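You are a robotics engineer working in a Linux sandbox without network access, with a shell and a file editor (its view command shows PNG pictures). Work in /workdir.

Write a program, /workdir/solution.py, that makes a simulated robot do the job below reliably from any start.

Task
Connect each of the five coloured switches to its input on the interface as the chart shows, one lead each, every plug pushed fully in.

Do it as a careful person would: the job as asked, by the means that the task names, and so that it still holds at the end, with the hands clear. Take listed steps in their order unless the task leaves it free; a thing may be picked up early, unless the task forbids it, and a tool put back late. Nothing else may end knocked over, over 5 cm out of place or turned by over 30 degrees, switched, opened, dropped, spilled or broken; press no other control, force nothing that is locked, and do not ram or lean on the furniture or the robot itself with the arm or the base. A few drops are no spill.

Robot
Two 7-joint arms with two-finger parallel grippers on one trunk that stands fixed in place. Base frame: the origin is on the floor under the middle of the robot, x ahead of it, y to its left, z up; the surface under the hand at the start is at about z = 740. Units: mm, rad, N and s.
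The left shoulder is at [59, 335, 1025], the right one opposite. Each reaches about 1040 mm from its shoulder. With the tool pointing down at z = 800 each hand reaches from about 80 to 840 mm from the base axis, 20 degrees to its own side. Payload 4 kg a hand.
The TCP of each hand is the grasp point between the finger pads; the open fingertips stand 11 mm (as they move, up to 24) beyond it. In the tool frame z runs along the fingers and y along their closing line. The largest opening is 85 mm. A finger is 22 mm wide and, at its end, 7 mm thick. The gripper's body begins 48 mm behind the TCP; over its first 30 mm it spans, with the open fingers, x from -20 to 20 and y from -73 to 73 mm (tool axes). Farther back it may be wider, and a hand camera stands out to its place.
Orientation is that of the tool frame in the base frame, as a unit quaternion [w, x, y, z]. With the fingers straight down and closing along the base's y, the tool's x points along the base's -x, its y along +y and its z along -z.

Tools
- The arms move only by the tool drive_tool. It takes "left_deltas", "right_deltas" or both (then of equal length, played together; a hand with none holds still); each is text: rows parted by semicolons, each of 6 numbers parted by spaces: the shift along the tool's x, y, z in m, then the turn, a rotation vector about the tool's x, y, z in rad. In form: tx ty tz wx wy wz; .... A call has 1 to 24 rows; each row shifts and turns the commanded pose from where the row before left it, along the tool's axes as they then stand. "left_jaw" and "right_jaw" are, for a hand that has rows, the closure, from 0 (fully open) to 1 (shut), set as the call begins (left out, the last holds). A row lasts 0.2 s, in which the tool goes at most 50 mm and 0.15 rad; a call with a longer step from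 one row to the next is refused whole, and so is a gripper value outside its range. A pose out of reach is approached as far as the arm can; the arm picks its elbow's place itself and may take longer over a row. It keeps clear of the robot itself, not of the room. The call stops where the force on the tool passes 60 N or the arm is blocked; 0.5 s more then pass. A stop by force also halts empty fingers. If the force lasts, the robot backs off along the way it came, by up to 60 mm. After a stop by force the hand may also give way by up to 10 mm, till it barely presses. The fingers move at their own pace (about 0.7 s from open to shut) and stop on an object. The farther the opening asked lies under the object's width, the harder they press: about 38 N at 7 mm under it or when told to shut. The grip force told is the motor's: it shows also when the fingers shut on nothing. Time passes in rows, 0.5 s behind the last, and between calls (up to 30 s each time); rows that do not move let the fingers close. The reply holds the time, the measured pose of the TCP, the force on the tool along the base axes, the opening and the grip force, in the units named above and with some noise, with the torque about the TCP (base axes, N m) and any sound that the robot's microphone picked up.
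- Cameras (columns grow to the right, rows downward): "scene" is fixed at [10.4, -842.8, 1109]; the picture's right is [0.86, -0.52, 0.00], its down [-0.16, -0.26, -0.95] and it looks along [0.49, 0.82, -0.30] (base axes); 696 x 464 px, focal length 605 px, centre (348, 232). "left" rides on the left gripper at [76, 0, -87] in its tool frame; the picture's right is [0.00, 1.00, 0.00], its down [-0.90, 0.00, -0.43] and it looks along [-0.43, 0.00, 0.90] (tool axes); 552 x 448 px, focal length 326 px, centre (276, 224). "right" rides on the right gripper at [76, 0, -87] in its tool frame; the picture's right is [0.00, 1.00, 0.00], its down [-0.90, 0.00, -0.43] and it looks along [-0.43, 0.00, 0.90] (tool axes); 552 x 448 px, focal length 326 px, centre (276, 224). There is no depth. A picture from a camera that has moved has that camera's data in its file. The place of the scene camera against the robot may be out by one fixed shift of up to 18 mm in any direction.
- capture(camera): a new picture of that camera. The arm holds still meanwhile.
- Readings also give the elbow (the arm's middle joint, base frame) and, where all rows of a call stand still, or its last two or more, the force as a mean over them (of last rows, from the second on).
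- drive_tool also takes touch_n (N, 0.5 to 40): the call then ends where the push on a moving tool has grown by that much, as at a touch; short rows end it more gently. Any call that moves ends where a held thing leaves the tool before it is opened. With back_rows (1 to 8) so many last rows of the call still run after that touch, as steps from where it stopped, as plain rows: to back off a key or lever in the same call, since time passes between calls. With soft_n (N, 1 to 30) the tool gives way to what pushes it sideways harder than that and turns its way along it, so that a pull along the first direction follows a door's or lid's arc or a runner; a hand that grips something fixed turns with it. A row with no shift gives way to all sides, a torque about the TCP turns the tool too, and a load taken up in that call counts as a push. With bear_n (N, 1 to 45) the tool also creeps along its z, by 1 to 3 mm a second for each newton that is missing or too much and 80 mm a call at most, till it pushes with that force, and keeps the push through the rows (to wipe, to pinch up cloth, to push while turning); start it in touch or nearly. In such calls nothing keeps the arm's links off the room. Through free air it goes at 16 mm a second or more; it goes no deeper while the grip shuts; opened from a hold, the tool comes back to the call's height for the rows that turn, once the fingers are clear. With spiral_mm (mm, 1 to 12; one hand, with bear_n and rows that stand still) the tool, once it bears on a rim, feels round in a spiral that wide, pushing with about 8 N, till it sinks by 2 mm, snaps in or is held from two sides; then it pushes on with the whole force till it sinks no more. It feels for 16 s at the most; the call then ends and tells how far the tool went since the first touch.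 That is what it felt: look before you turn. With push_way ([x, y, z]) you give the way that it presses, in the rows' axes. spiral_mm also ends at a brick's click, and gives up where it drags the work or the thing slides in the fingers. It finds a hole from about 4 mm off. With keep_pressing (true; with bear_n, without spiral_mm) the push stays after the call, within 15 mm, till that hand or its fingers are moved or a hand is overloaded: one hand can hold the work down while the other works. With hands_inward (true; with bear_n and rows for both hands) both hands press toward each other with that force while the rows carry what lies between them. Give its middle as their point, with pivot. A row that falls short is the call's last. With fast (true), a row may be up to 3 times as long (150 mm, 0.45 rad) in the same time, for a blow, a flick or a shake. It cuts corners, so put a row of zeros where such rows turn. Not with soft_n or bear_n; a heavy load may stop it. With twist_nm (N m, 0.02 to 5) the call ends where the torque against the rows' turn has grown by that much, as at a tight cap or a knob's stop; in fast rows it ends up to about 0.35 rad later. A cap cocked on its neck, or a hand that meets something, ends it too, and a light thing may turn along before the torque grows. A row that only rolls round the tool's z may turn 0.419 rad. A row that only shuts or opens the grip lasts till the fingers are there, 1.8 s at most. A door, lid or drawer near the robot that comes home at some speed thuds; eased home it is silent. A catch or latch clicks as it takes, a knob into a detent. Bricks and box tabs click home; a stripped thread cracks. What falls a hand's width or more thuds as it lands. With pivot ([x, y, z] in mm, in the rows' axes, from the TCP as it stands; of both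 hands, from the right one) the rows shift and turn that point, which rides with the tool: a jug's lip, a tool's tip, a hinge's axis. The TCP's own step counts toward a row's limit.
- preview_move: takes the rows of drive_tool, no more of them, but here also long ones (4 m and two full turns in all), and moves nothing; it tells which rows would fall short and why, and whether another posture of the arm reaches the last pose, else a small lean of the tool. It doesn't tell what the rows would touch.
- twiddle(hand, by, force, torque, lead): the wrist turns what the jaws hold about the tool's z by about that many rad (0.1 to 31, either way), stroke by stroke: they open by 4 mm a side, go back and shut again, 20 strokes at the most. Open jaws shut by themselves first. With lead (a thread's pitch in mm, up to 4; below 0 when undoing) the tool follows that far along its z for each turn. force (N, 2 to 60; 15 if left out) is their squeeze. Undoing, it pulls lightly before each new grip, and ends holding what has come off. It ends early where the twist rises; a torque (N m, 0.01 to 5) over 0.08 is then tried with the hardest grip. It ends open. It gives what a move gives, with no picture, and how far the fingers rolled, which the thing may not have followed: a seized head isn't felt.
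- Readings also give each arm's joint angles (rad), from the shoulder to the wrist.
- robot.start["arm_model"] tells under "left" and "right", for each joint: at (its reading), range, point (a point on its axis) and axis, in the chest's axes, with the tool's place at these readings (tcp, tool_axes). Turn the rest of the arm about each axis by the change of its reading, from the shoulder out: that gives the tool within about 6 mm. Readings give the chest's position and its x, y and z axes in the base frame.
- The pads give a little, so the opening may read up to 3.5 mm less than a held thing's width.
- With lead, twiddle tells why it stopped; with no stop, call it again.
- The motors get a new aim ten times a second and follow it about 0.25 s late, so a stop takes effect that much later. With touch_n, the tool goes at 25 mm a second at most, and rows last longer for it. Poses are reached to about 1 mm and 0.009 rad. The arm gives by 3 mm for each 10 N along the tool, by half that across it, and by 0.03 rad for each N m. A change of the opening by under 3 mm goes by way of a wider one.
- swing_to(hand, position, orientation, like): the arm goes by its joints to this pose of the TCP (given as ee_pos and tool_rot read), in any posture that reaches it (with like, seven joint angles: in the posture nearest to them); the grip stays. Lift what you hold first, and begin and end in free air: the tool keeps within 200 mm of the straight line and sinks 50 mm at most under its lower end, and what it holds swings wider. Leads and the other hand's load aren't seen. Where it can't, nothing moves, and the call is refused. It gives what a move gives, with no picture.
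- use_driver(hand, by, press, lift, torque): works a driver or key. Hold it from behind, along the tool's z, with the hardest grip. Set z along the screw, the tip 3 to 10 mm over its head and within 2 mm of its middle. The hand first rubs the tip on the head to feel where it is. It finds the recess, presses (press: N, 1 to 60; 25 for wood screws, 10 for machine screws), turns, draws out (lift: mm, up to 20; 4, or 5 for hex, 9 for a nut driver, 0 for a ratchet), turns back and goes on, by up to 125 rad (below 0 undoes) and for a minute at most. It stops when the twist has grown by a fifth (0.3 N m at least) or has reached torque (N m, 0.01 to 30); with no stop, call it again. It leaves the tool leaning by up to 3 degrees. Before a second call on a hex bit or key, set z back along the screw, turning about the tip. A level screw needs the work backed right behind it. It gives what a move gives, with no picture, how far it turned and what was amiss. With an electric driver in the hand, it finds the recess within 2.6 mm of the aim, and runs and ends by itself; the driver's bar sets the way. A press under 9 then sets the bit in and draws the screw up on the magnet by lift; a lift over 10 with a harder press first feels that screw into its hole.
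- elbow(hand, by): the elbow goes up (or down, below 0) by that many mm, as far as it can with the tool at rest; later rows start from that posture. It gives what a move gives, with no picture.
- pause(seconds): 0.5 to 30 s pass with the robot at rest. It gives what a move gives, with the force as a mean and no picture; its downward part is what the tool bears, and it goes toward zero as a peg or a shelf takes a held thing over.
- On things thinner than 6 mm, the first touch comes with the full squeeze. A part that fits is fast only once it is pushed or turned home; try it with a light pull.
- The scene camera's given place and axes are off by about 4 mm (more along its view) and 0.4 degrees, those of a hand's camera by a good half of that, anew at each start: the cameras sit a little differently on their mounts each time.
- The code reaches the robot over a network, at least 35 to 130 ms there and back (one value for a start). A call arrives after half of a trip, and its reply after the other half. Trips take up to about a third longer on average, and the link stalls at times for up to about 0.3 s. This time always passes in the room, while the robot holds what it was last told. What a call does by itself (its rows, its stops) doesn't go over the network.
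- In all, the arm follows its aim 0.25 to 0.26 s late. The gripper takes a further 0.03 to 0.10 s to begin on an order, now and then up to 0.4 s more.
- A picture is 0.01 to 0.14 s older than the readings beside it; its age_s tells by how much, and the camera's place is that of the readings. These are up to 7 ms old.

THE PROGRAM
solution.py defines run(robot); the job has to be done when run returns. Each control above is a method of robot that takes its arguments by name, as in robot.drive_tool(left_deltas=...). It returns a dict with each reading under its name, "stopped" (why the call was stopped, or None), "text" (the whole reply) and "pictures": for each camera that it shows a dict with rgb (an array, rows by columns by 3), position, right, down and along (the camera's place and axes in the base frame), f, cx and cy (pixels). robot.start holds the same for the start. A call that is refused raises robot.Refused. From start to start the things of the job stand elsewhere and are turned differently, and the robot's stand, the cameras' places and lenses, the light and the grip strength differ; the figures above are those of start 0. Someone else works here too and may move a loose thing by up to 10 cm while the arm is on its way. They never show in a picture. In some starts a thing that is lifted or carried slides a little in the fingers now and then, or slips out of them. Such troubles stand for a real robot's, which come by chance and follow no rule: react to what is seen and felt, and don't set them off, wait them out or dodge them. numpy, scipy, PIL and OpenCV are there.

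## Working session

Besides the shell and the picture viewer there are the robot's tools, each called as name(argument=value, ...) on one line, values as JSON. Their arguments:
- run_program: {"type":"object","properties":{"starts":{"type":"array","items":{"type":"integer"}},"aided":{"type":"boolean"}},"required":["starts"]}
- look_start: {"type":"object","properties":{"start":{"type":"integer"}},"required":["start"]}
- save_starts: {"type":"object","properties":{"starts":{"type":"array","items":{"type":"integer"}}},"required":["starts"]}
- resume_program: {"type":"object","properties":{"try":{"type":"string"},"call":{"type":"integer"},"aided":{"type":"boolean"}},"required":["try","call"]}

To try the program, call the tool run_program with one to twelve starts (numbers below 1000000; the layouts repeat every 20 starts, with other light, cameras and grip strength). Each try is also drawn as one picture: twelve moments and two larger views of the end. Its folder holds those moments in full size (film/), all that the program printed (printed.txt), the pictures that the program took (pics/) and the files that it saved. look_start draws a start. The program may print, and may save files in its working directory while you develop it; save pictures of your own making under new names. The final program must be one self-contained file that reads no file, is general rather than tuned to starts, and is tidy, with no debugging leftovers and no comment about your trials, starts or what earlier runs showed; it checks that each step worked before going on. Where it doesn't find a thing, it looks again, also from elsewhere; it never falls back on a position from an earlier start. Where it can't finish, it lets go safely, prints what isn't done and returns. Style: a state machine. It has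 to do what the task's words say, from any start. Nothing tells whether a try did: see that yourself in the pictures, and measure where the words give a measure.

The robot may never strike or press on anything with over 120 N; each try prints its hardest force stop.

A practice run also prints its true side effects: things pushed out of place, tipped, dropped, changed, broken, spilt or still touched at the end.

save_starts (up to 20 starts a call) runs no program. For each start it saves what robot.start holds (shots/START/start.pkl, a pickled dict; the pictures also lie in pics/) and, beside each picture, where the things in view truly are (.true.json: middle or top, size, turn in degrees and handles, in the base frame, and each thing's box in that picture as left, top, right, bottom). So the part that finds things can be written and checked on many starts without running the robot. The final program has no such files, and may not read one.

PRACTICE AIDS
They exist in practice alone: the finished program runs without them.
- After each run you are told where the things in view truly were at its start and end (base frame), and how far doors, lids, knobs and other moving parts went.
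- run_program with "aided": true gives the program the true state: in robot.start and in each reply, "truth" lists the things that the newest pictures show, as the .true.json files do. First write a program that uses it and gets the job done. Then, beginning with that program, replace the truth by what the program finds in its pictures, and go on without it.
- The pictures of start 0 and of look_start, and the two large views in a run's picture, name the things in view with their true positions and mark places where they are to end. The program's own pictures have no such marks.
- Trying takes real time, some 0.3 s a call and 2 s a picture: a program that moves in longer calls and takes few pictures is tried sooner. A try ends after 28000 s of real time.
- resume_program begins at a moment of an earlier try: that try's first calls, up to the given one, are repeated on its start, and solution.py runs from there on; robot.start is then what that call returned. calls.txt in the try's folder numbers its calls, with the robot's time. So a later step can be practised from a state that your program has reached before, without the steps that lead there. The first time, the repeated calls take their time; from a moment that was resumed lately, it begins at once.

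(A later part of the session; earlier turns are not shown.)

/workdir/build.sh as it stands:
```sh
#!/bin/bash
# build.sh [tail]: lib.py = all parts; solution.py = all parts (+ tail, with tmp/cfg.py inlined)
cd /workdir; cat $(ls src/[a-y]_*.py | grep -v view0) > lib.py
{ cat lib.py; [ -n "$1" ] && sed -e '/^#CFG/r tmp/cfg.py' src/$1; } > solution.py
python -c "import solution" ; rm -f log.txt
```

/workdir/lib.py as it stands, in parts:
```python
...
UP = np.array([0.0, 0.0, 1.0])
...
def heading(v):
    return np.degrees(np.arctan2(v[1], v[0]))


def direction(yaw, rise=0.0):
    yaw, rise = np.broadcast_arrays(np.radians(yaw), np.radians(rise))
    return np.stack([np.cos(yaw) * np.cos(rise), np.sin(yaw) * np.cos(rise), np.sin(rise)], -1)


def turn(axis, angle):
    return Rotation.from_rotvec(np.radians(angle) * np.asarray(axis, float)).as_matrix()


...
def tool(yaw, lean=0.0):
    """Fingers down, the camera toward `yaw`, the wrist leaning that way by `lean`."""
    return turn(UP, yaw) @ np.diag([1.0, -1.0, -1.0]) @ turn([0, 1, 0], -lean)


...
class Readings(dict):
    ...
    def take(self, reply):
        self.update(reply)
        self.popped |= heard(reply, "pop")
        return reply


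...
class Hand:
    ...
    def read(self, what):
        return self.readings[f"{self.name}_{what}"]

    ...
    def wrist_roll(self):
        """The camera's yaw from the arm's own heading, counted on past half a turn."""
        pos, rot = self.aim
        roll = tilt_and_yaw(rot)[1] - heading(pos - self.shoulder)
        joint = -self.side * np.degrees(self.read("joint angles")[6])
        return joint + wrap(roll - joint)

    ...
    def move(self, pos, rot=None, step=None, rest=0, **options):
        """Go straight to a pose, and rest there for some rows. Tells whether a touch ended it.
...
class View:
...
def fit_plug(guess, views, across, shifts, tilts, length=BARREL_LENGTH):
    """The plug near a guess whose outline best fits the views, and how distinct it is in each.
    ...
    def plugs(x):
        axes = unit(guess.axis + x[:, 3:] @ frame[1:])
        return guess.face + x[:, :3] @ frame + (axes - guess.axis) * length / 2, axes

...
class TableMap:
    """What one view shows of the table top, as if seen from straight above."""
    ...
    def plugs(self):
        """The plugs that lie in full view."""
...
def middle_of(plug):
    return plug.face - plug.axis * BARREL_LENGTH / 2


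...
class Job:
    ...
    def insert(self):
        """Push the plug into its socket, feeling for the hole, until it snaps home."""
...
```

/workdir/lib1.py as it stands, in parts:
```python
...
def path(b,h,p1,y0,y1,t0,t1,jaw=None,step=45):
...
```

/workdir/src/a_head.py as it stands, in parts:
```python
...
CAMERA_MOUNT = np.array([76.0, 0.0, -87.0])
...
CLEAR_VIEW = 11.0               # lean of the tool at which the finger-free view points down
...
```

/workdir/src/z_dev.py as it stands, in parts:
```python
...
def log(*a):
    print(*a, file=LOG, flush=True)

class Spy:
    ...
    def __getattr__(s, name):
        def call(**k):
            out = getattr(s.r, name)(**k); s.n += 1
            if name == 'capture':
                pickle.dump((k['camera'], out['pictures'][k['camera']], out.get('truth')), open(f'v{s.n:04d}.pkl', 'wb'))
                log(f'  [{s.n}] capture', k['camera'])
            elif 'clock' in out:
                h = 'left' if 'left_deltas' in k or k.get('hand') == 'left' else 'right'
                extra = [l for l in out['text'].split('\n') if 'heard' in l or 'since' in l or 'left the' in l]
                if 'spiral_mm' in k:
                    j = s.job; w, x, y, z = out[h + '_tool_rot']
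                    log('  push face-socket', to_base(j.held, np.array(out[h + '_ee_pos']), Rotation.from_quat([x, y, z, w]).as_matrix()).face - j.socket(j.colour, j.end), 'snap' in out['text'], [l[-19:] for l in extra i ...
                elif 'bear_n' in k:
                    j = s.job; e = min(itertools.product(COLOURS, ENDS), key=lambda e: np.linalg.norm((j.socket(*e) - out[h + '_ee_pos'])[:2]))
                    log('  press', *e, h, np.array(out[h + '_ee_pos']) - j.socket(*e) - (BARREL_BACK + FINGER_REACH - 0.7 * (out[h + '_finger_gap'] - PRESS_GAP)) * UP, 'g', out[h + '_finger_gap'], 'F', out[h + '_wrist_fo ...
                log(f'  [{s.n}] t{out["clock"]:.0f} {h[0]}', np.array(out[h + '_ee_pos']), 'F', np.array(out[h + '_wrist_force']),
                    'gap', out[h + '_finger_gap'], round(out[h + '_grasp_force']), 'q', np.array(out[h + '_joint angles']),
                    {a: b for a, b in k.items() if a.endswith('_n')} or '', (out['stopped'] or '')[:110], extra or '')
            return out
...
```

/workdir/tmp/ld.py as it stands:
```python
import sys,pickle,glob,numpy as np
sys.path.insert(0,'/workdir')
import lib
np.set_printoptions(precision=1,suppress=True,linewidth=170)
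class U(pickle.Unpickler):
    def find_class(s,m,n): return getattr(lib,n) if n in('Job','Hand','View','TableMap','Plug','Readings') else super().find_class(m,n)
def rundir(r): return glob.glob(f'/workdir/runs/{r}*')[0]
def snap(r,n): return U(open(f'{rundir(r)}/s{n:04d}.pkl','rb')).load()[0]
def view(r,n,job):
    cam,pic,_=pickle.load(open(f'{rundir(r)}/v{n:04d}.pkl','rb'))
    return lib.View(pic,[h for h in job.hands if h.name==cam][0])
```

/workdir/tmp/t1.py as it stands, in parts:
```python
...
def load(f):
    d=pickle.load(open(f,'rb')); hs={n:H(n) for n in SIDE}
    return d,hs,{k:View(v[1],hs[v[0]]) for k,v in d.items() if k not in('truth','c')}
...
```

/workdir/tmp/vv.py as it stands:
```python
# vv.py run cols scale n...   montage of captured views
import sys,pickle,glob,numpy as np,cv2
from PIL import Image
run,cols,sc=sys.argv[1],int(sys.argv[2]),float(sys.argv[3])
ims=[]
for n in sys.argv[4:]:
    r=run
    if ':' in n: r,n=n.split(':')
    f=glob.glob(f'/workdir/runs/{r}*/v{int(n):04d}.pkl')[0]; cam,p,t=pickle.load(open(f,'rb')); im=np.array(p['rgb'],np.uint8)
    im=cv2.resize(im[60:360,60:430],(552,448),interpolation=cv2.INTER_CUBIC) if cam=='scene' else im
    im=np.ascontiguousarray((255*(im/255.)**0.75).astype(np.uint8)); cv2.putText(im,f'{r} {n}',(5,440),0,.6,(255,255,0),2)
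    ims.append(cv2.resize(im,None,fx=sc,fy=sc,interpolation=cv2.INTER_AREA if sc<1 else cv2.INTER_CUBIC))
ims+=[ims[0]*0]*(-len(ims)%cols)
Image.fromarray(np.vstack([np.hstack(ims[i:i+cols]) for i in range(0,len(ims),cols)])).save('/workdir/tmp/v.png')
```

View /workdir/tmp/v.png

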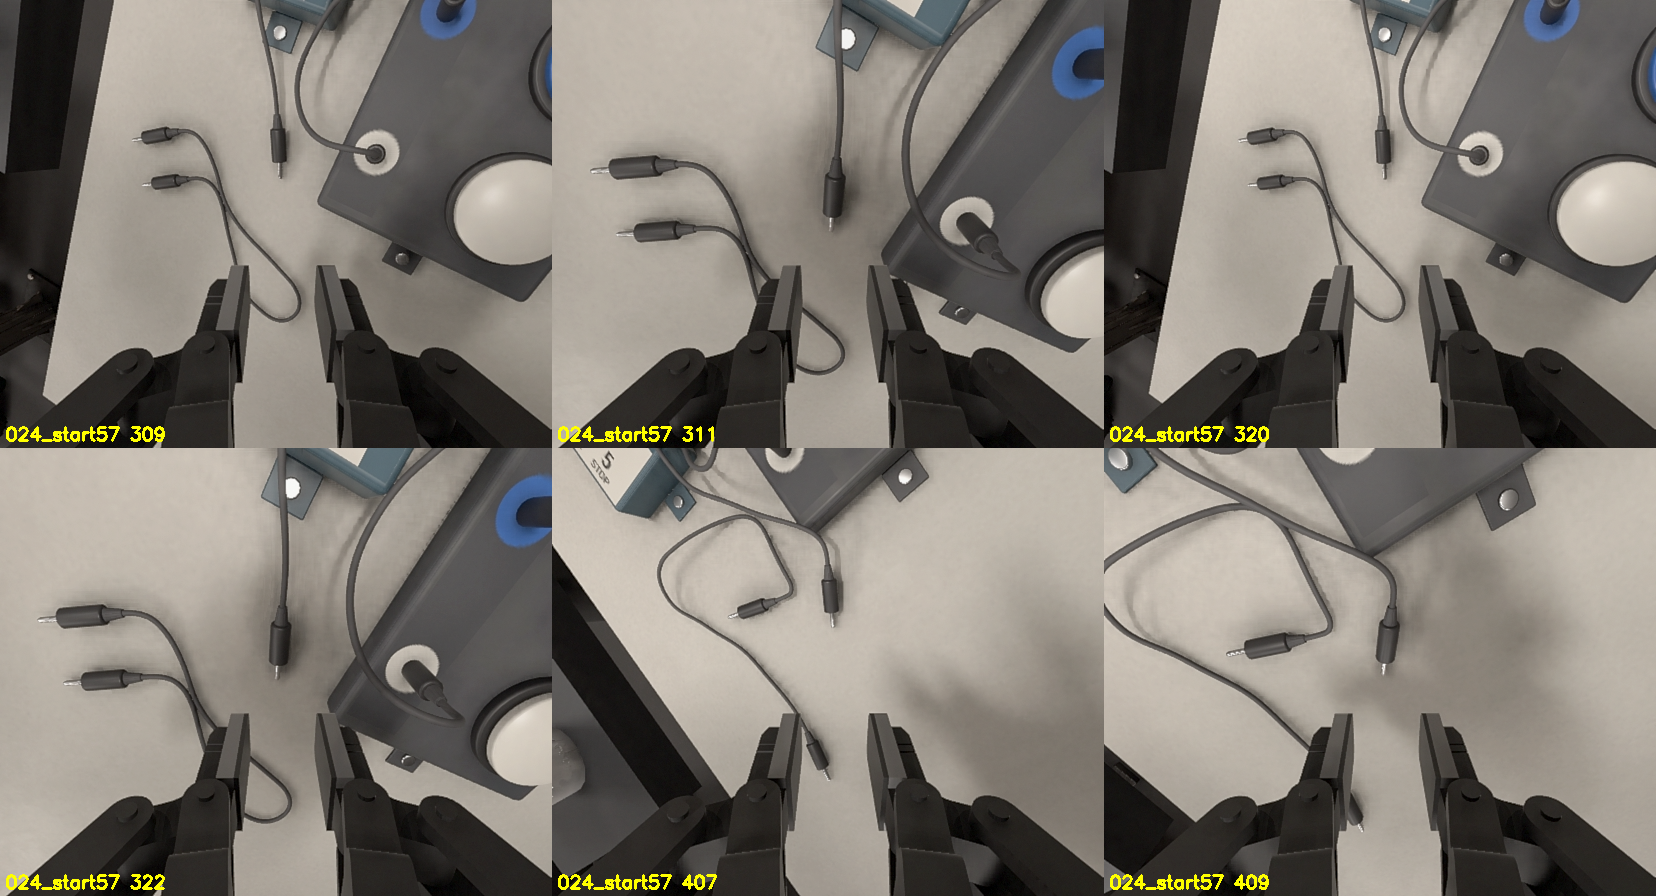

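```bash
cd /workdir && sed -n 1,25p runs/024_start44/log.txt | cut -c1-200; grep -n "fit" runs/024_start57/log.txt | sed -n 14,30p | cut -c1-200; cat tmp/qq.py; python - <<'E'
import pickle,glob
s=pickle.load(open(glob.glob('/workdir/shots/0/start.pkl')[0],'rb'))
import numpy as np
np.set_printoptions(precision=3,suppress=True)
for k,v in s['arm_model']['right'].items(): print(k,v)
for k,v in s['arm_model']['left'].items(): print(k,v)
E
```

```text
== survey @0 real 0 None None held None spot None
  [1] t2 l [ 431.   419.3 1061.4] F [ 0.4 -0.4 -0.2] gap 85.0 0 q [-0.4  0.2 -0.2  1.6  0.   1.3  2.3]   
  [2] t4 r [ 434.3   -0.6 1089.1] F [ 0.6 -0.3  0.8] gap 85.4 0 q [ 0.3  0.5 -0.7  1.2  0.4  1.5  2.1]   
  [3] capture right
  [4] t6 r [404.   41.6 945. ] F [-0.2 -0.4 -0.1] gap 85.4 0 q [ 0.5  0.6 -0.7  1.6  0.6  1.1  1.8]   
  [5] capture right
  [6] t8 r [ 412.5 -126.1  930.2] F [ 0.7 -0.2  0.5] gap 85.4 0 q [-0.3  0.4 -0.7  2.  -0.3  0.7  1.5]   
  [7] capture right
  [8] t12 r [328.4 -91.  913.2] F [-0.2  0.3  0.3] gap 85.4 0 q [ 1.6  0.2  0.8  2.2  0.3  0.5 -1.1]   
  [9] capture right
  [10] t15 r [ 419.  -420.2 1039.1] F [ 1.   0.2 -1. ] gap 85.4 0 q [ 1.9 -0.4  1.8  1.7  0.4  1.4  1.4]   
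  [11] t18 l [404.8 -78.6 943. ] F [-0.8 -0.5  0.3] gap 85.0 0 q [ 0.6  0.6 -0.6  1.5  0.6  1.1  1.8]   
  [12] capture left
  [13] t22 l [411.2  83.6 932.6] F [ 0.1 -0.5  0.1] gap 85.0 0 q [-0.1  0.4 -0.6  2.  -0.3  0.7  1.4]   
  [14] capture left
  [15] t25 l [325.8  49.5 913. ] F [ 0.1  0.  -0.5] gap 85.0 0 q [ 1.9  0.4  1.   2.2 -0.   0.5 -0.9]   
  [16] capture left
  [17] t28 l [ 421.   378.4 1038.4] F [-0.3  0.1 -0.9] gap 85.0 0 q [ 0.2  0.2  0.4  1.7 -0.1  1.3  1.8]   
== read_plan @17 real 42 None None held None spot None
  [18] t35 l [ 520.4   89.  1086.3] F [-0.1  0.4 -0.5] gap 85.0 0 q [ 0.7  0.2 -0.   1.8  0.7  0.8  2. ]   
  [19] capture left
== choose_lead @19 real 48 None None held None spot None
  [20] t38 l [ 384.3  309.6 1040.8] F [-0.1  0.1  0.5] gap 85.0 0 q [ 0.2  0.1  0.3  1.8 -0.2  1.3  1.8]   
  [21] capture left
== clear_socket @21 real 54 white input held None spot None
376:  fit [ 378.3 -229.1  920.4] yaw -90 rise -45.0 moved [-0.5  1.   1. ] turned 0.5 c [0.66]
406:  fit [ 446.3 -325.4  750.3] yaw -64 rise 1.7 moved [ 0.9 -0.1  4.3] turned 1.8 c [0.54, 0.19]
424:  fit [ 446.  -325.4  750.6] yaw -64 rise 2.3 moved [ 0.9 -0.   4.6] turned 2.6 c [0.53, 0.22]
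442:  fit [ 446.  -325.3  750.5] yaw -64 rise 1.5 moved [1.  0.1 4.5] turned 1.7 c [0.54, 0.23]
489:  fit [ 323.6 -356.8  745.4] yaw -148 rise 0.8 moved [ 0.1  0.2 -0.6] turned 0.8 c [0.53, 0.46]
513:  fit [ 377.2 -230.1  919.3] yaw -99 rise -44.7 moved [-1.2 -1.1 -1.1] turned 6.0 c [0.66]
543:  fit [ 464.6 -395.4  750.8] yaw -125 rise -2.2 moved [-0.5 -0.9  4.8] turned 5.1 c [0.24, 0.21]
561:  fit [ 465.3 -395.3  751. ] yaw -124 rise -2.6 moved [ 0.3 -1.   5. ] turned 3.8 c [0.41, 0.23]
579:  fit [ 465.3 -395.5  750.7] yaw -123 rise -1.0 moved [ 0.3 -0.9  4.7] turned 2.8 c [0.41, 0.18]
635:  fit [ 411.6 -430.4  745.7] yaw -111 rise 2.7 moved [-0.2  0.2 -0.3] turned 2.7 c [0.57, 0.5]
660:  fit [ 378.2 -230.   922.1] yaw -94 rise -44.6 moved [-0.2  0.6  0.6] turned 0.0 c [0.7]
690:  fit [ 384.1 -404.   747.6] yaw 175 rise 3.3 moved [-0.3 -0.4  1.6] turned 3.5 c [0.44, 0.38]
import re,sys,glob,numpy as np
for run in sys.argv[1:]:
    f=glob.glob(f'/workdir/runs/{run}*/log.txt')[0]; print(f)
    st=None;rows={}
    def flush():
        if st and rows:
            print(f'{st:22s}', ' | '.join(f"{h} q1 {np.array(q)[:,0].min():.1f}..{np.array(q)[:,0].max():.1f} q2 {np.array(q)[:,1].min():.1f} q3 {np.array(q)[:,2].min():.1f}..{np.array(q)[:,2].max():.1f} q4<{np.array(q)[:,3].max():.1f} q5 {np.abs(np.array(q)[:,4]).max():.1f} q6 {np.array(q)[:,5].min():.1f}..{np.array(q)[:,5].max():.1f} q7 {np.array(q)[:,6].min():.1f}..{np.array(q)[:,6].max():.1f}" for h,q in rows.items()))
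    for l in open(f):
        if l.startswith('=='):
            flush(); st=' '.join(l.split()[1:3]); rows={}
        m=re.match(r'\s+\[\d+\] t\d+ ([lr]) .* q \[([^]]*)\]',l)
        if m: rows.setdefault(m[1],[]).append([float(x) for x in m[2].split()])
    flush()
at [0.27978, 0.38642, -0.40439, 1.34862, 0.1501, 1.43641, 2.46406]
range [[-3.05433, 3.05433], [-2.19911, 2.19911], [-3.05433, 3.05433], [0.03491, 2.53073], [-3.05433, 3.05433], [-2.04204, 2.04204], [-3.05433, 3.05433]]
point [[60.0, -330.0, -128.4], [61.5, -335.2, 0.0], [139.4, -319.4, 194.9], [211.8, -292.5, 390.7], [368.9, -158.1, 363.7], [450.6, -92.1, 349.6], [450.5, -92.0, 182.1]]
axis [[0.0, 0.0, 1.0], [-0.2761, 0.9611, 0.0], [-0.3622, -0.104, -0.9263], [-0.6041, 0.783, 0.1483], [-0.7722, -0.6211, 0.1338], [-0.6268, 0.7792, 0.0], [-0.0002, -0.0002, 1.0]]
slides [False, False, False, False, False, False, False]
tcp [450.5, -91.9, 40.1]
tool_axes [[-1.0, 0.0002, -0.0002], [0.0002, 1.0, 0.0002], [0.0002, 0.0002, -1.0]]
at [-0.20525, 0.41731, -0.66532, 1.43885, 0.25796, 1.37375, 2.67315]
range [[-3.05433, 3.05433], [-2.19911, 2.19911], [-3.05433, 3.05433], [0.03491, 2.53073], [-3.05433, 3.05433], [-2.04204, 2.04204], [-3.05433, 3.05433]]
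point [[60.0, 330.0, -128.4], [58.9, 335.3, 0.0], [141.1, 358.9, 192.3], [222.0, 370.6, 386.3], [401.9, 272.7, 347.0], [494.5, 225.6, 326.3], [494.4, 225.4, 158.8]]
axis [[0.0, 0.0, -1.0], [-0.2038, 0.979, 0.0], [0.3967, 0.0826, 0.9142], [0.3921, 0.8853, -0.2501], [0.875, -0.4429, -0.1958], [0.4516, 0.8922, 0.0], [0.0, 0.0, -1.0]]
slides [False, False, False, False, False, False, False]
tcp [494.4, 225.4, 16.8]
tool_axes [[-1.0, 0.0002, 0.0], [0.0002, 1.0, 0.0], [0.0, 0.0, -1.0]]
```

```bash
cd /workdir && cat > tmp/t11.py <<'E'
import sys; sys.path.insert(0,'/workdir/tmp')
from ld import *
from lib import *
for s,a,b in ((307,309,311),(318,320,322),(405,407,409),(416,418,420),(427,429,431),(512,514,516)):
    job=snap('024_start57',s); v=[view('024_start57',n,job) for n in (a,b)]
    mid=middle_of(job.plug)
    near=[p for p in TableMap(v[0]).plugs() if np.linalg.norm(middle_of(p)-mid)<15]
    for sh,ti in (((4,5,4),(4,6)),((6,10,5),(20,8))):
        p,c=fit_plug(near[0],v,UP,sh,ti)
        print(s,p.face,round(heading(p.axis)),round(np.degrees(np.arcsin(p.axis[2])),1),np.round(c,2).tolist(), p.face-near[0].face)
E
python tmp/t11.py
```

```text
307 [ 446.3 -325.4  750.3] -64 1.7 [0.5400000214576721, 0.1899999976158142] [ 0.9 -0.1  4.3]
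307 [ 444.9 -325.4  744.1] -66 -8.6 [0.5600000023841858, 0.4099999964237213] [-0.5 -0.  -1.9]
318 [ 446.  -325.4  750.6] -64 2.3 [0.5299999713897705, 0.2199999988079071] [ 0.9 -0.   4.6]
318 [ 446.1 -325.5  750.3] -64 1.5 [0.5199999809265137, 0.2199999988079071] [ 0.9 -0.1  4.3]
405 [ 464.6 -395.4  750.8] -125 -2.2 [0.23999999463558197, 0.20999999344348907] [-0.5 -0.9  4.8]
405 [ 465.9 -392.6  744.7] -127 -20.0 [0.38999998569488525, 0.44999998807907104] [ 0.7  1.9 -1.3]
416 [ 465.3 -395.3  751. ] -124 -2.6 [0.4099999964237213, 0.23000000417232513] [ 0.3 -1.   5. ]
416 [ 464.6 -394.5  745. ] -126 -17.1 [0.27000001072883606, 0.1899999976158142] [-0.4 -0.3 -1. ]
427 [ 465.3 -395.5  750.7] -123 -1.0 [0.4099999964237213, 0.18000000715255737] [ 0.3 -0.9  4.7]
427 [ 464.8 -393.9  741.2] -127 -24.7 [0.3499999940395355, 0.4699999988079071] [-0.2  0.7 -4.8]
512 [ 384.1 -404.   747.6] 175 3.3 [0.4399999976158142, 0.3799999952316284] [-0.3 -0.4  1.6]
512 [ 384.2 -404.   747.8] 175 3.3 [0.4300000071525574, 0.38999998569488525] [-0.2 -0.4  1.8]
```

```bash
cd /workdir && cat > tmp/cfg.py <<'E'
def hook(job,name,spy):
    return False
def exp(job,spy):
    L,R=job.hands
    def sw(h,pos=None,rot=None,q2=0.4):
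        joints=np.array(h.read("joint angles"))
        pos=h.aim[0] if pos is None else np.array(pos,float); rot=h.aim[1] if rot is None else rot
        swing, roll = -h.side * np.radians([heading(pos - h.shoulder), h.wrist_roll()])
        try:
            r=h.readings.take(spy.swing_to(hand=h.name, position=pos.tolist(), orientation=np.roll(Rotation.from_matrix(rot).as_quat(), 1).tolist(),
                like=[float(q) for q in (swing, q2, 0, joints[3], 0, 1.2, np.clip(roll, -2.8, 2.8))]))
            log('swing ok', r['text'][:300]); h.aim=h.sent=h.pose; return True
        except spy.Refused as e:
            log('refused', pos, e); return False
    def el(h,by):
        r=h.readings.take(spy.elbow(hand=h.name,by=by)); log('elbow',r['text'][:200].replace('\n',' | '), r[h.name+'_elbow']); h.aim=h.sent=h.pose
    def mv(h,*a,**k):
        try: h.move(*a,**k)
        except Trouble as t: log(t)
    L.move([430, 420, 1060], tool(-120))
    middle=np.array([411,-20,765.])
    def views(hand):
        for aside, distance, yaw, lean in ((-60, 270, 180, 22), (0, 290, -hand.side * 90, -15), (70, 260, 0, -10)):
            target = middle + [0, hand.side * aside, 0]
            rot=tool(yaw,lean-CLEAR_VIEW); pos=target+distance*direction(yaw,90-lean)-rot@CAMERA_MOUNT
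            hand.move(pos,rot)
    views(R)
    R.move([420, -420, 1040], tool(90))
    log('-- flipped?')
    mv(R,[328,14,995],tool(-90,45)); mv(R,[363,-20,920],tool(180))
    sw(R) or sw(R,[420,-20,960]) or sw(R,[480,-60,1000]) or sw(R,[450,-200,1000])
    mv(R,[363,-20,920],tool(180))
    mv(R,[450,-420,1040],tool(90))
    log('-- again, elbow after the third view')
    views(R); el(R,150)
    mv(R,[450,-420,1040],tool(90)); el(R,150)
    log('-- left')
    mv(L,[361,39.6,914],tool(-90,-11))
    rot=turn(direction(-32),18)@tool(-32,-11)
    mv(L,[311,166,898.5],rot); el(L,150); el(L,150)
    mv(L,[376,186,840],tool(-32)); el(L,150)
    mv(L,[311,335,900],tool(-90)); el(L,150)
    mv(L,[300,335,800],tool(180)); el(L,150)
    mv(L,[300,335,920],tool(180)); el(L,150)
    mv(L,[450,420,1040],tool(-90))
E
./build.sh z_dev.py
```

```text
(no output)
```

run_program(starts=[44])

```text
start 44: the program ran to its end; ended at 64 s after 29 calls; force stops 0; side effects: none; picture: runs/025_start44/film.png
truly, at the start (base frame, mm): jack lead middle [378.0, 440.0, 742.0]; jack lead middle [529.0, 333.0, 742.0]; jack plug middle [411.0, 354.0, 746.0], turned 80.0 degrees; jack plug middle [411.0, 314.0, 746.0], turned 54.0 degrees; jack lead middle [435.0, 214.0, 743.0]; jack plug middle [385.0, 181.0, 746.0], turned 41.0 degrees; jack plug middle [363.0, 147.0, 746.0], turned 22.0 degrees; jack lead middle [522.0, -266.0, 744.0]; jack plug middle [400.0, -265.0, 746.0], turned 104.0 degrees; jack plug middle [418.0, -301.0, 746.0], turned 107.0 degrees; jack lead middle [544.0, -307.0, 742.0]; jack plug middle [437.0, -360.0, 746.0], turned 116.0 degrees; jack plug middle [461.0, -392.0, 746.0], turned 90.0 degrees; red access switch middle [542.0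, 150.0, 780.0], slid to -0.0 (shut 0.0, open 3.0); white access switch middle [542.0, -190.0, 780.0], slid to -0.0 (shut 0.0, open 3.0); yellow access switch middle [542.0, 65.0, 780.0], slid to -0.0 (shut 0.0, open 3.0)
truly, at the end (base frame, mm): jack lead middle [378.0, 440.0, 742.0]; jack lead middle [529.0, 333.0, 742.0]; jack plug middle [411.0, 354.0, 746.0], turned 80.0 degrees; jack plug middle [411.0, 314.0, 746.0], turned 54.0 degrees; jack lead middle [435.0, 214.0, 743.0]; jack plug middle [385.0, 181.0, 746.0], turned 41.0 degrees; jack plug middle [363.0, 147.0, 746.0], turned 22.0 degrees; jack lead middle [522.0, -266.0, 744.0]; jack plug middle [400.0, -265.0, 746.0], turned 104.0 degrees; jack plug middle [418.0, -301.0, 746.0], turned 107.0 degrees; jack lead middle [544.0, -307.0, 742.0]; jack plug middle [437.0, -360.0, 746.0], turned 116.0 degrees; jack plug middle [461.0, -392.0, 746.0], turned 90.0 degrees; white access switch middle [542.0, -190.0, 780.0], slid to -0.0 (shut 0.0, open 3.0); red access switch middle [542.0, 150.0, 780.0], slid to -0.0 (shut 0.0, open 3.0); blue access switch middle [542.0, -105.0, 780.0], slid to -0.0 (shut 0.0, open 3.0)
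truly, parts that move: red access switch slides from 0 (shut) to 3 (open) mm: -0 at the start, -0 to -0 on the way, -0 at the end; white access switch slides from 0 (shut) to 3 (open) mm: -0 at the start, -0 to -0 on the way, -0 at the end; yellow access switch slides from 0 (shut) to 3 (open) mm: -0 at the start, -0 to -0 on the way, -0 at the end; blue access switch slides from 0 (shut) to 3 (open) mm: -0 at the start, -0 to -0 on the way, -0 at the end; green access switch slides from 0 (shut) to 3 (open) mm: -0 at the start, -0 to -0 on the way, -0 at the end
not done: the red lead's input plug is not fully in; the red lead's switch plug is not fully in; the yellow lead's input plug is not fully in; the yellow lead's switch plug is not fully in; the green lead's input plug is not fully in; the green lead's switch plug is not fully in; the blue lead's input plug is not fully in; the blue lead's switch plug is not fully in; the white lead's input plug is not fully in; the white lead's switch plug is not fully in
seated 0 calls 29 real 64
```

```bash
cd /workdir && cat runs/025*/log.txt | cut -c1-420
```

```text
  [1] t2 l [ 430.8  419.5 1061. ] F [ 0.4 -0.4 -0.2] gap 85.0 0 q [-0.4  0.2 -0.2  1.6  0.   1.4  2.3]   
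  [2] t4 r [401.6  40.5 943.3] F [ 0.2  0.3 -0.1] gap 85.4 0 q [ 0.5  0.6 -0.7  1.6  0.6  1.1  1.8]   
  [3] t6 r [ 410.6 -124.   933.6] F [0.1 1.3 0.2] gap 85.4 0 q [-0.3  0.4 -0.7  2.  -0.3  0.7  1.5]   
  [4] t9 r [326. -91. 912.] F [ 1.3 -0.4 -0.3] gap 85.4 0 q [ 1.7  0.2  0.8  2.3  0.3  0.5 -1.1]   
  [5] t13 r [ 421.5 -420.2 1040. ] F [-0.4  0.5 -0.3] gap 85.4 0 q [ 0.2  0.2  0.5  1.7 -0.1  1.3  1.9]   
-- flipped?
  [6] t17 r [329.1  14.  995.1] F [ 0.1 -0.3 -0.3] gap 85.4 0 q [ 0.7  0.2  0.3  2.2 -1.2  0.8 -1.1]   
  [7] t22 r [363.4 -19.2 920. ] F [0.6 0.1 1.1] gap 85.4 0 q [ 0.6  0.4 -0.2  1.7  0.1  1.   2.2]   
  [8] t23 r [362.5 -20.1 919.8] F [ 0.6 -0.3  0.4] gap 85.4 0 q [ 0.6  0.4 -0.2  1.7  0.1  1.   2.2]   
swing ok clock: 23.1
left_ee_pos: [430.9, 419.2, 1060.9]
left_tool_rot: [0.0, -0.499, 0.867, 0.0]
left_wrist_force: [-0.5, -0.4, -0.1]
left_ft_torque: [0.01, -0.04, -0.03]
left_finger_gap: 85.0
left_grasp_force: 0.1
left_joint angles: [-0.424, 0.188, -0.225, 1.607, 0.044, 1.351, 2.292]
left_elbow: [129.3, 36
  [9] t24 r [363.3 -20.4 919.7] F [0.2 0.  0.3] gap 85.4 0 q [ 0.7  0.4 -0.2  1.7  0.1  1.   2.3]   
  [10] t27 r [ 451.4 -417.9 1039.6] F [0.  0.1 0.1] gap 85.4 0 q [ 0.   0.2  0.4  1.6 -0.1  1.3  1.9]   
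-- again, elbow after the third view
  [11] t29 r [403.4  39.7 942.4] F [0.7 1.3 0.3] gap 85.4 0 q [ 0.8  0.5 -0.2  1.6  0.3  1.   2. ]   
  [12] t32 r [ 409.9 -126.2  933.8] F [ 0.3 -0.6  0. ] gap 85.4 0 q [ 0.1  0.3 -0.1  2.  -0.6  0.8  1.8]   
  [13] t35 r [325.1 -88.8 913.8] F [0.1 0.  0.9] gap 85.4 0 q [ 2.   0.4  1.4  2.3 -0.4  0.5 -0.5]   
  [14] t37 r [325.9 -89.1 913. ] F [ 0.7  0.2 -0.8] gap 85.4 0 q [ 1.8  0.3  1.   2.3  0.1  0.5 -1. ]   
elbow clock: 37.2 | left_ee_pos: [430.8, 418.8, 1060.9] | left_tool_rot: [0.001, -0.499, 0.867, 0.001] | left_wrist_force: [-0.5, -0.7, 0.5] | left_ft_torque: [-0.05, 0.03, 0.01] | left_finger_gap: 85.0 | left_grasp_fo [43.3, -219.8, 1431.3]
  [15] t41 r [ 448.9 -420.2 1042.3] F [ 0.1  0.  -0.6] gap 85.4 0 q [ 0.1  0.2  0.4  1.6 -0.1  1.3  1.9]   
  [16] t42 r [ 448.5 -420.1 1042.1] F [0.3 0.4 0. ] gap 85.4 0 q [ 0.1  0.2  0.4  1.6 -0.1  1.3  1.9]   
elbow clock: 41.8 | left_ee_pos: [430.9, 418.8, 1060.8] | left_tool_rot: [0.0, -0.499, 0.867, 0.0] | left_wrist_force: [-0.2, -0.1, 0.1] | left_ft_torque: [-0.01, 0.02, 0.0] | left_finger_gap: 85.0 | left_grasp_force:  [159.0, -327.8, 1433.9]
-- left
  [17] t45 l [360.4  40.6 916.2] F [ 0.2 -0.1 -0.3] gap 85.0 0 q [ 0.3  0.4 -0.4  1.9  0.   0.8  0.9]   
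  [18] t48 l [311.2 166.2 898.2] F [-0.5  0.   0. ] gap 85.0 0 q [ 1.6  0.2  0.8  2.3  0.4  0.6 -0.6]   
  [19] t48 l [311.2 166.2 898.2] F [ 0.  -0.3 -0.1] gap 85.0 0 q [ 1.6  0.2  0.8  2.3  0.4  0.6 -0.6]   
elbow clock: 48.3 | left_ee_pos: [311.2, 166.2, 898.2] | left_tool_rot: [-0.124, 0.941, -0.285, 0.135] | left_wrist_force: [0.0, -0.3, -0.1] | left_ft_torque: [0.0, 0.0, 0.03] | left_finger_gap: 85.0 | left_grasp_force [60.1, 239.2, 1434.4]
  [20] t49 l [311.2 166.2 898.2] F [-0.3  0.3  0.4] gap 85.0 0 q [ 1.6  0.2  0.8  2.3  0.4  0.6 -0.6]   
elbow clock: 49.2 | left_ee_pos: [311.2, 166.2, 898.2] | left_tool_rot: [-0.124, 0.941, -0.285, 0.135] | left_wrist_force: [-0.3, 0.3, 0.4] | left_ft_torque: [0.0, 0.0, -0.01] | left_finger_gap: 85.0 | left_grasp_force [60.1, 239.2, 1434.4]
  [21] t51 l [375.4 185.9 837.9] F [-0.1  0.1  0.3] gap 85.0 0 q [ 0.6  0.4  0.2  2.1 -0.2  0.6  0.3]   
  [22] t52 l [376.  186.8 837.9] F [-0.5  0.  -0.1] gap 85.0 0 q [ 0.6  0.4  0.2  2.1 -0.2  0.6  0.3]   
elbow clock: 51.7 | left_ee_pos: [376.0, 186.8, 837.9] | left_tool_rot: [0.002, 0.961, -0.276, 0.0] | left_wrist_force: [-0.5, 0.0, -0.1] | left_ft_torque: [0.01, 0.02, 0.02] | left_finger_gap: 85.0 | left_grasp_force: [205.1, 234.9, 1408.7]
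  [23] t54 l [310.5 332.2 902.2] F [ 0.3 -0.6 -0.6] gap 85.0 0 q [-0.3  0.1 -0.3  2.3  0.1  0.7  1.5]   
  [24] t54 l [310.4 332.1 902.1] F [ 0.   0.5 -0.3] gap 85.0 0 q [-0.3  0.1 -0.3  2.3  0.1  0.7  1.5]   
elbow clock: 54.4 | left_ee_pos: [310.4, 332.1, 902.1] | left_tool_rot: [-0.001, 0.707, -0.707, -0.002] | left_wrist_force: [0.0, 0.5, -0.3] | left_ft_torque: [0.0, -0.01, 0.01] | left_finger_gap: 85.0 | left_grasp_for [98.5, 349.6, 1443.1]
  [25] t57 l [300.2 334.7 798.7] F [ 0.  -0.5  0.4] gap 85.0 0 q [-0.4  0.4 -0.5  2.5  0.6  0.3  2.5]   
  [26] t58 l [300.3 335.5 798.3] F [ 0.5  0.6 -0.5] gap 85.0 0 q [-0.2  0.4 -0.2  2.5  0.3  0.3  2.9]   
elbow clock: 58.4 | left_ee_pos: [300.3, 335.5, 798.3] | left_tool_rot: [-0.001, 0.0, 1.0, 0.0] | left_wrist_force: [0.5, 0.6, -0.5] | left_ft_torque: [-0.04, -0.03, -0.03] | left_finger_gap: 85.0 | left_grasp_force: 0 [224.8, 366.8, 1412.0]
  [27] t60 l [296.9 335.8 920.3] F [0.3 0.  0.1] gap 85.0 0 q [-1.1  0.1 -1.1  2.3  0.1  0.8  3.1]   
  [28] t61 l [297.  335.8 920.6] F [ 0.  -0.5  0.3] gap 85.0 0 q [-1.1  0.1 -1.1  2.3  0.1  0.8  3.1]   
elbow clock: 61.4 | left_ee_pos: [297.0, 335.8, 920.6] | left_tool_rot: [0.001, 0.0, 1.0, 0.001] | left_wrist_force: [0.0, -0.5, 0.3] | left_ft_torque: [0.0, -0.03, 0.02] | left_finger_gap: 85.0 | left_grasp_force: 0.1 [68.1, 363.9, 1444.5]
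  [29] t64 l [ 453.1  420.7 1038.4] F [-0.3  0.2 -0.2] gap 85.0 0 q [-0.7  0.3 -0.7  1.6  0.2  1.3  1.6]   
```

```bash
cd /workdir && cat > tmp/q2.py <<'E'
import re,sys,glob,numpy as np
from collections import Counter
for f in sorted(glob.glob('/workdir/runs/*/log.txt')):
    if f[14:17]<sys.argv[1]: continue
    st=None; out=[]; low=Counter()
    for l in open(f):
        if l.startswith('=='): st=l.split()[1]
        m=re.match(r'\s+\[(\d+)\] t\d+ ([lr]) (\[.*?\]).* q \[([^]]*)\]',l)
        if m:
            q=np.array([float(x) for x in m[4].split()])
            if q[1]<-0.05 or abs(q[0])>2.2: out.append(f'{m[1]}{m[2]}:{st}')
            if q[1]<0.15 or abs(q[2])>1: low[st]+=1
    print(f[14:-8],out[:8],dict(low))
E
python tmp/q2.py 010
```

```text
010_start0 ['33l:lay_out', '34l:lay_out', '90l:pick', '92l:pick', '94l:pick', '95l:pick', '96l:pick', '97l:pick'] {'choose_lead': 11, 'pick': 22, 'lay_out': 19, 'measure': 21, 'insert': 9, 'find_other_end': 4, 'hand_over': 29, 'recover': 4, 'put_down': 1}
011_start0 [] {'unplug': 1, 'put_down': 3, 'choose_lead': 1}
012_start21 ['96l:lay_out', '162l:lay_out', '231r:lay_out', '296r:lay_out'] {'survey': 3, 'pick': 6, 'lay_out': 8, 'hand_over': 13, 'measure': 7, 'insert': 2, 'choose_lead': 2, 'find_other_end': 1, 'inspect': 1, 'put_down': 1}
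013_start39 ['33l:lay_out', '35l:lay_out', '36l:lay_out', '37l:lay_out', '38l:hand_over', '42l:hand_over', '43l:hand_over', '45l:measure'] {'survey': 2, 'lay_out': 17, 'hand_over': 26, 'measure': 19, 'find_other_end': 3, 'pick': 39, 'choose_lead': 6, 'insert': 10, 'put_down': 30}
014_start39 ['45l:measure', '47l:measure'] {'measure': 2, 'find_other_end': 1, 'pick': 3, 'hand_over': 1}
015_start22 [] {'survey': 2, 'pick': 15, 'lay_out': 10, 'hand_over': 10, 'measure': 8, 'recover': 3, 'insert': 1}
015_start37 ['381l:lay_out'] {'survey': 1, 'measure': 5, 'pick': 7, 'insert': 3, 'lay_out': 5, 'find_other_end': 4, 'unplug': 4, 'put_down': 5, 'hand_over': 3, 'choose_lead': 4, 'recover': 5}
016_start37 [] {}
017_start22 [] {'survey': 2, 'pick': 2, 'lay_out': 1, 'hand_over': 3, 'measure': 1}
018_start22 [] {}
019_start22 [] {}
020_start22 [] {'pick': 2, 'hand_over': 6, 'measure': 3, 'choose_lead': 1, 'lay_out': 2}
021_start22 [] {}
022_start22 [] {'lay_out': 2, 'hand_over': 4, 'measure': 2}
023_start22 [] {'lay_out': 4, 'hand_over': 4, 'measure': 2, 'unplug': 1, 'put_down': 2}
024_start44 ['10r:survey', '41r:hand_over', '42r:hand_over', '43r:hand_over', '44r:hand_over', '47r:measure', '53r:insert', '54r:insert'] {'survey': 1, 'choose_lead': 1, 'pick': 1, 'lay_out': 3, 'hand_over': 4, 'measure': 3, 'insert': 9, 'recover': 10, 'put_down': 27}
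024_start57 [] {'survey': 2, 'pick': 5, 'lay_out': 3, 'measure': 6, 'seat': 2, 'hand_over': 9, 'find_other_end': 3, 'put_down': 3, 'unplug': 1}
025_start44 [] {None: 5}
```

```bash
cd /workdir && sed -n '/@508 /,$p' runs/024_start57/log.txt | cut -c1-330; python tmp/vv.py 024_start57 3 1 509 514 516 528 530 532
```

```text
== find_other_end @508 real 2068 yellow switch held (array([ 2.6, -0. , 35.9]), np.float64(2.9)) spot [ 413.6 -440.1  746. ]
  [509] t858 r [ 414.  -467.9  986.8] F [-0.2 -1.1  0.1] gap 35.8 0 q [-0.6  0.3 -0.1  1.7 -0.2  1.2  2.1]   
  [510] capture right
== clear_socket @510 real 2072 yellow switch held (array([ 2.6, -0. , 35.9]), np.float64(2.9)) spot [ 413.6 -440.1  746. ]
  [511] t861 r [505.8 -92.3 903.7] F [ 0.8 -0.6 -0.9] gap 35.8 0 q [ 0.2  0.6 -0.2  1.6 -0.1  0.9  1.2]   
  [512] capture right
  cable None
== pick @512 real 2075 yellow switch held (array([ 2.6, -0. , 35.9]), np.float64(2.9)) spot [ 413.6 -440.1  746. ]
  [513] t864 r [ 334.2 -447.5  898.1] F [ 0.3 -0.3 -0.2] gap 26.4 0 q [-0.6  0.2  0.2  2.3 -0.6  0.8  1.1]   
  [514] capture right
  [515] t867 r [ 384.3 -402.5  839.8] F [-0.2 -0.6 -0.4] gap 26.4 0 q [ 0.1  0.4  0.4  2.2 -0.2  0.6  0.4]   
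  [516] capture right
  fit [ 384.1 -404.   747.6] yaw 175 rise 3.3 moved [-0.3 -0.4  1.6] turned 3.5 c [0.44, 0.38]
  [517] t868 r [ 383.2 -403.8  774.9] F [-0.3 -0.2  0.7] gap 26.4 0 q [-0.1  0.6  0.2  2.2 -0.4  0.4  0.5]   
  [518] t870 r [ 382.7 -403.4  767. ] F [0.1 0.3 1. ] gap 26.4 0 q [-0.1  0.6  0.2  2.2 -0.4  0.3  0.5] {'touch_n': 3} stopped in row 5 (right hand): the force on the tool changed by as much as was asked; the commanded pose now l 
  [519] t871 r [ 382.6 -403.3  767.1] F [ 0.8 -1.   0. ] gap 26.4 0 q [-0.1  0.6  0.2  2.2 -0.4  0.3  0.5]   
  [520] t872 r [ 382.8 -403.4  768. ] F [ 0.6  0.  -0.5] gap 12.1 41 q [-0.1  0.6  0.2  2.2 -0.4  0.3  0.5]   
  [521] t874 r [ 383.4 -404.4  919.7] F [ 0.3  0.1 -1.1] gap 12.1 40 q [ 0.1  0.2  0.4  2.1 -0.1  0.9  0.3]   
== hand_over @521 real 2102 yellow switch held (array([ 1.4,  0. , 18.4]), np.float64(-93.3)) spot [ 413.6 -440.1  746. ]
  [522] t877 r [ 378.7 -300.6  927.7] F [-0.6 -0.7  0.7] gap 0.1 29 q [-0.3  0.3  0.1  2.1 -0.6  1.   1.7]  stopped in row 12 (right hand): the held thing left the tool; the commanded pose is now the measured one ['stopped in row 12 (right hand): the held thing left the tool; the commanded pose is now the measured one']
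  !! Trouble('the right hand did not get to [ 379. -244.  932.]')
== recover @522 real 2111 yellow switch held (array([ 1.4,  0. , 18.4]), np.float64(-93.3)) spot [ 413.6 -440.1  746. ]
  [523] t878 l [ 433.6  210.2 1018.7] F [ 0.2 -0.1  0.7] gap 23.6 0 q [ 0.4  0.2  0.1  1.7 -0.   1.2  1.3]   
  [524] t879 r [ 378.9 -300.9  927.7] F [-0.3  0.6  0.1] gap 25.9 0 q [-0.3  0.3  0.1  2.1 -0.6  1.   1.7]   
  [525] t880 r [ 378.3 -329.7  980. ] F [-0.4 -0.4 -0.4] gap 25.9 0 q [-0.3  0.2  0.1  2.  -0.5  1.2  1.7]   
  [526] t882 r [ 434.2 -450.8 1021. ] F [ 1.  -1.5 -1.1] gap 25.9 0 q [-0.2  0.2  0.1  1.7 -0.   1.2  1.9]   
== find_other_end @526 real 2118 yellow switch held (array([ 1.4,  0. , 18.4]), np.float64(-93.3)) spot [ 413.6 -440.1  746. ]
  [527] t883 r [ 413.8 -468.8  985.3] F [-0.1 -0.5  0.4] gap 25.9 0 q [-0.5  0.3 -0.   1.7 -0.2  1.2  2.1]   
  [528] capture right
  [529] t886 r [ 342.3 -278.6  980.2] F [-1.   0.1  0.7] gap 25.9 0 q [-0.2  0.  -0.2  2.1 -0.2  1.   1.7]   
  [530] capture right
  [531] t889 r [ 415.  -518.   981.6] F [0.3 0.7 1. ] gap 25.9 0 q [-0.6  0.4  0.   1.6 -0.2  1.3  2.3]   
  [532] capture right
  !! Trouble('the loose end of the yellow lead cannot be picked up')
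== recover @532 real 2131 yellow switch held (array([ 1.4,  0. , 18.4]), np.float64(-93.3)) spot None
  [533] t891 l [ 433.5  210.2 1019.5] F [0.5 0.4 0. ] gap 23.6 0 q [ 0.4  0.2  0.1  1.7 -0.   1.2  1.3]   
  [534] t892 r [ 434.8 -449.  1020.9] F [-0.2  0.8  0.4] gap 25.9 0 q [-0.3  0.2 -0.   1.7  0.   1.2  1.9]   
== unplug @534 real 2134 yellow switch held (array([ 1.4,  0. , 18.4]), np.float64(-93.3)) spot None
  [535] t892 l [ 445.8  281.3 1020.3] F [-0.4  0.8  0.7] gap 23.6 0 q [ 0.3  0.2  0.2  1.7 -0.   1.2  1.5]   
  [536] t895 r [ 414.  -158.4  970.2] F [-0.5 -0.8 -0.1] gap 24.1 0 q [ 0.1  0.3 -0.5  1.8  0.2  1.1  2.5]   
  [537] t897 r [ 413.  -161.1  839.2] F [0.6 0.1 0.2] gap 24.1 0 q [ 0.2  0.5 -0.4  2.   0.3  0.7  2.4]   
  [538] t899 r [ 413.7 -159.   839.5] F [-0.2  0.3  0.9] gap 24.1 0 q [ 0.2  0.5 -0.4  2.   0.3  0.7  2.4]   
  [539] t901 r [ 413.2 -160.4  808.9] F [-0.1 -0.5  0.3] gap 24.1 0 q [ 0.2  0.6 -0.4  2.   0.3  0.6  2.4] {'touch_n': 8}  
  [540] t902 r [ 412.8 -161.2  809.1] F [-1.3  0.5  5.1] gap 10.9 41 q [ 0.2  0.6 -0.4  2.   0.3  0.6  2.4]   
  [541] t902 r [ 414.2 -161.7  813.5] F [ 0.6 -2.6  3.5] gap 11.6 41 q [ 0.2  0.6 -0.4  2.   0.3  0.6  2.4]  stopped in row 3 (right hand): the held thing left the tool; the commanded pose is now the measured one ['stopped in row 3 (right hand): the held thing left the tool; the commanded pose is now the measured one']
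  !! Trouble('the right hand did not get to [ 414. -160.  849.]')
== recover @541 real 2162 yellow switch held (array([ 0. ,  0. , 34.3]), np.float64(0.0)) spot None
  [542] t903 l [ 433.8  210.2 1020.5] F [-0.8  0.1  0.2] gap 23.6 0 q [ 0.4  0.2  0.1  1.7 -0.   1.2  1.3]   
  [543] t905 r [ 412.6 -161.2  918.2] F [-0.3  0.1 -1.6] gap 12.2 40 q [ 0.1  0.4 -0.5  1.9  0.2  0.9  2.5]   ['heard: pop']
== put_down @543 real 2174 yellow switch held (array([ 0. ,  0. , 34.3]), np.float64(0.0)) spot None
  !! TypeError("unsupported operand type(s) for -: 'NoneType' and 'float'")Traceback (most recent call last):
  File "/workdir/tmp/vv.py", line 9, in <module>
    f=glob.glob(f'/workdir/runs/{r}*/v{int(n):04d}.pkl')[0]; cam,p,t=pickle.load(open(f,'rb')); im=np.array(p['rgb'],np.uint8)
      ~~~~~~~~~~~~~~~~~~~~~~~~~~~~~~~~~~~~~~~~~~~~~~~~~~^^^
IndexError: list index out of range
```

View /workdir/tmp/v.png

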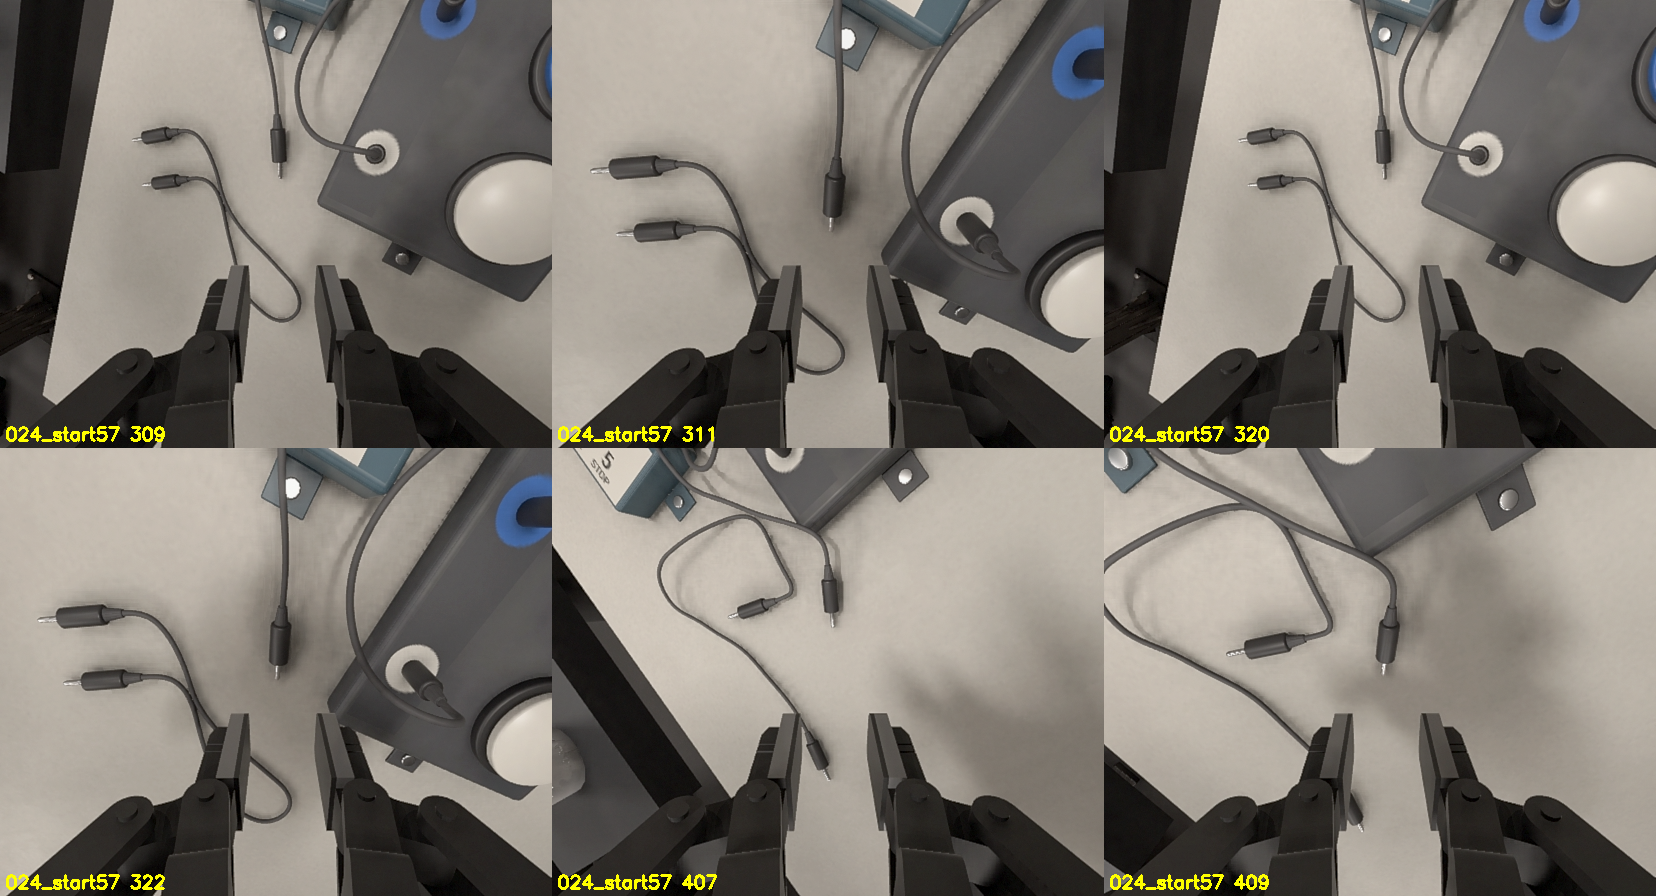

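```bash
cd /workdir && python tmp/vv.py 024_start57 3 1 510 514 516 528 530 532
```

```text
(no output)
```

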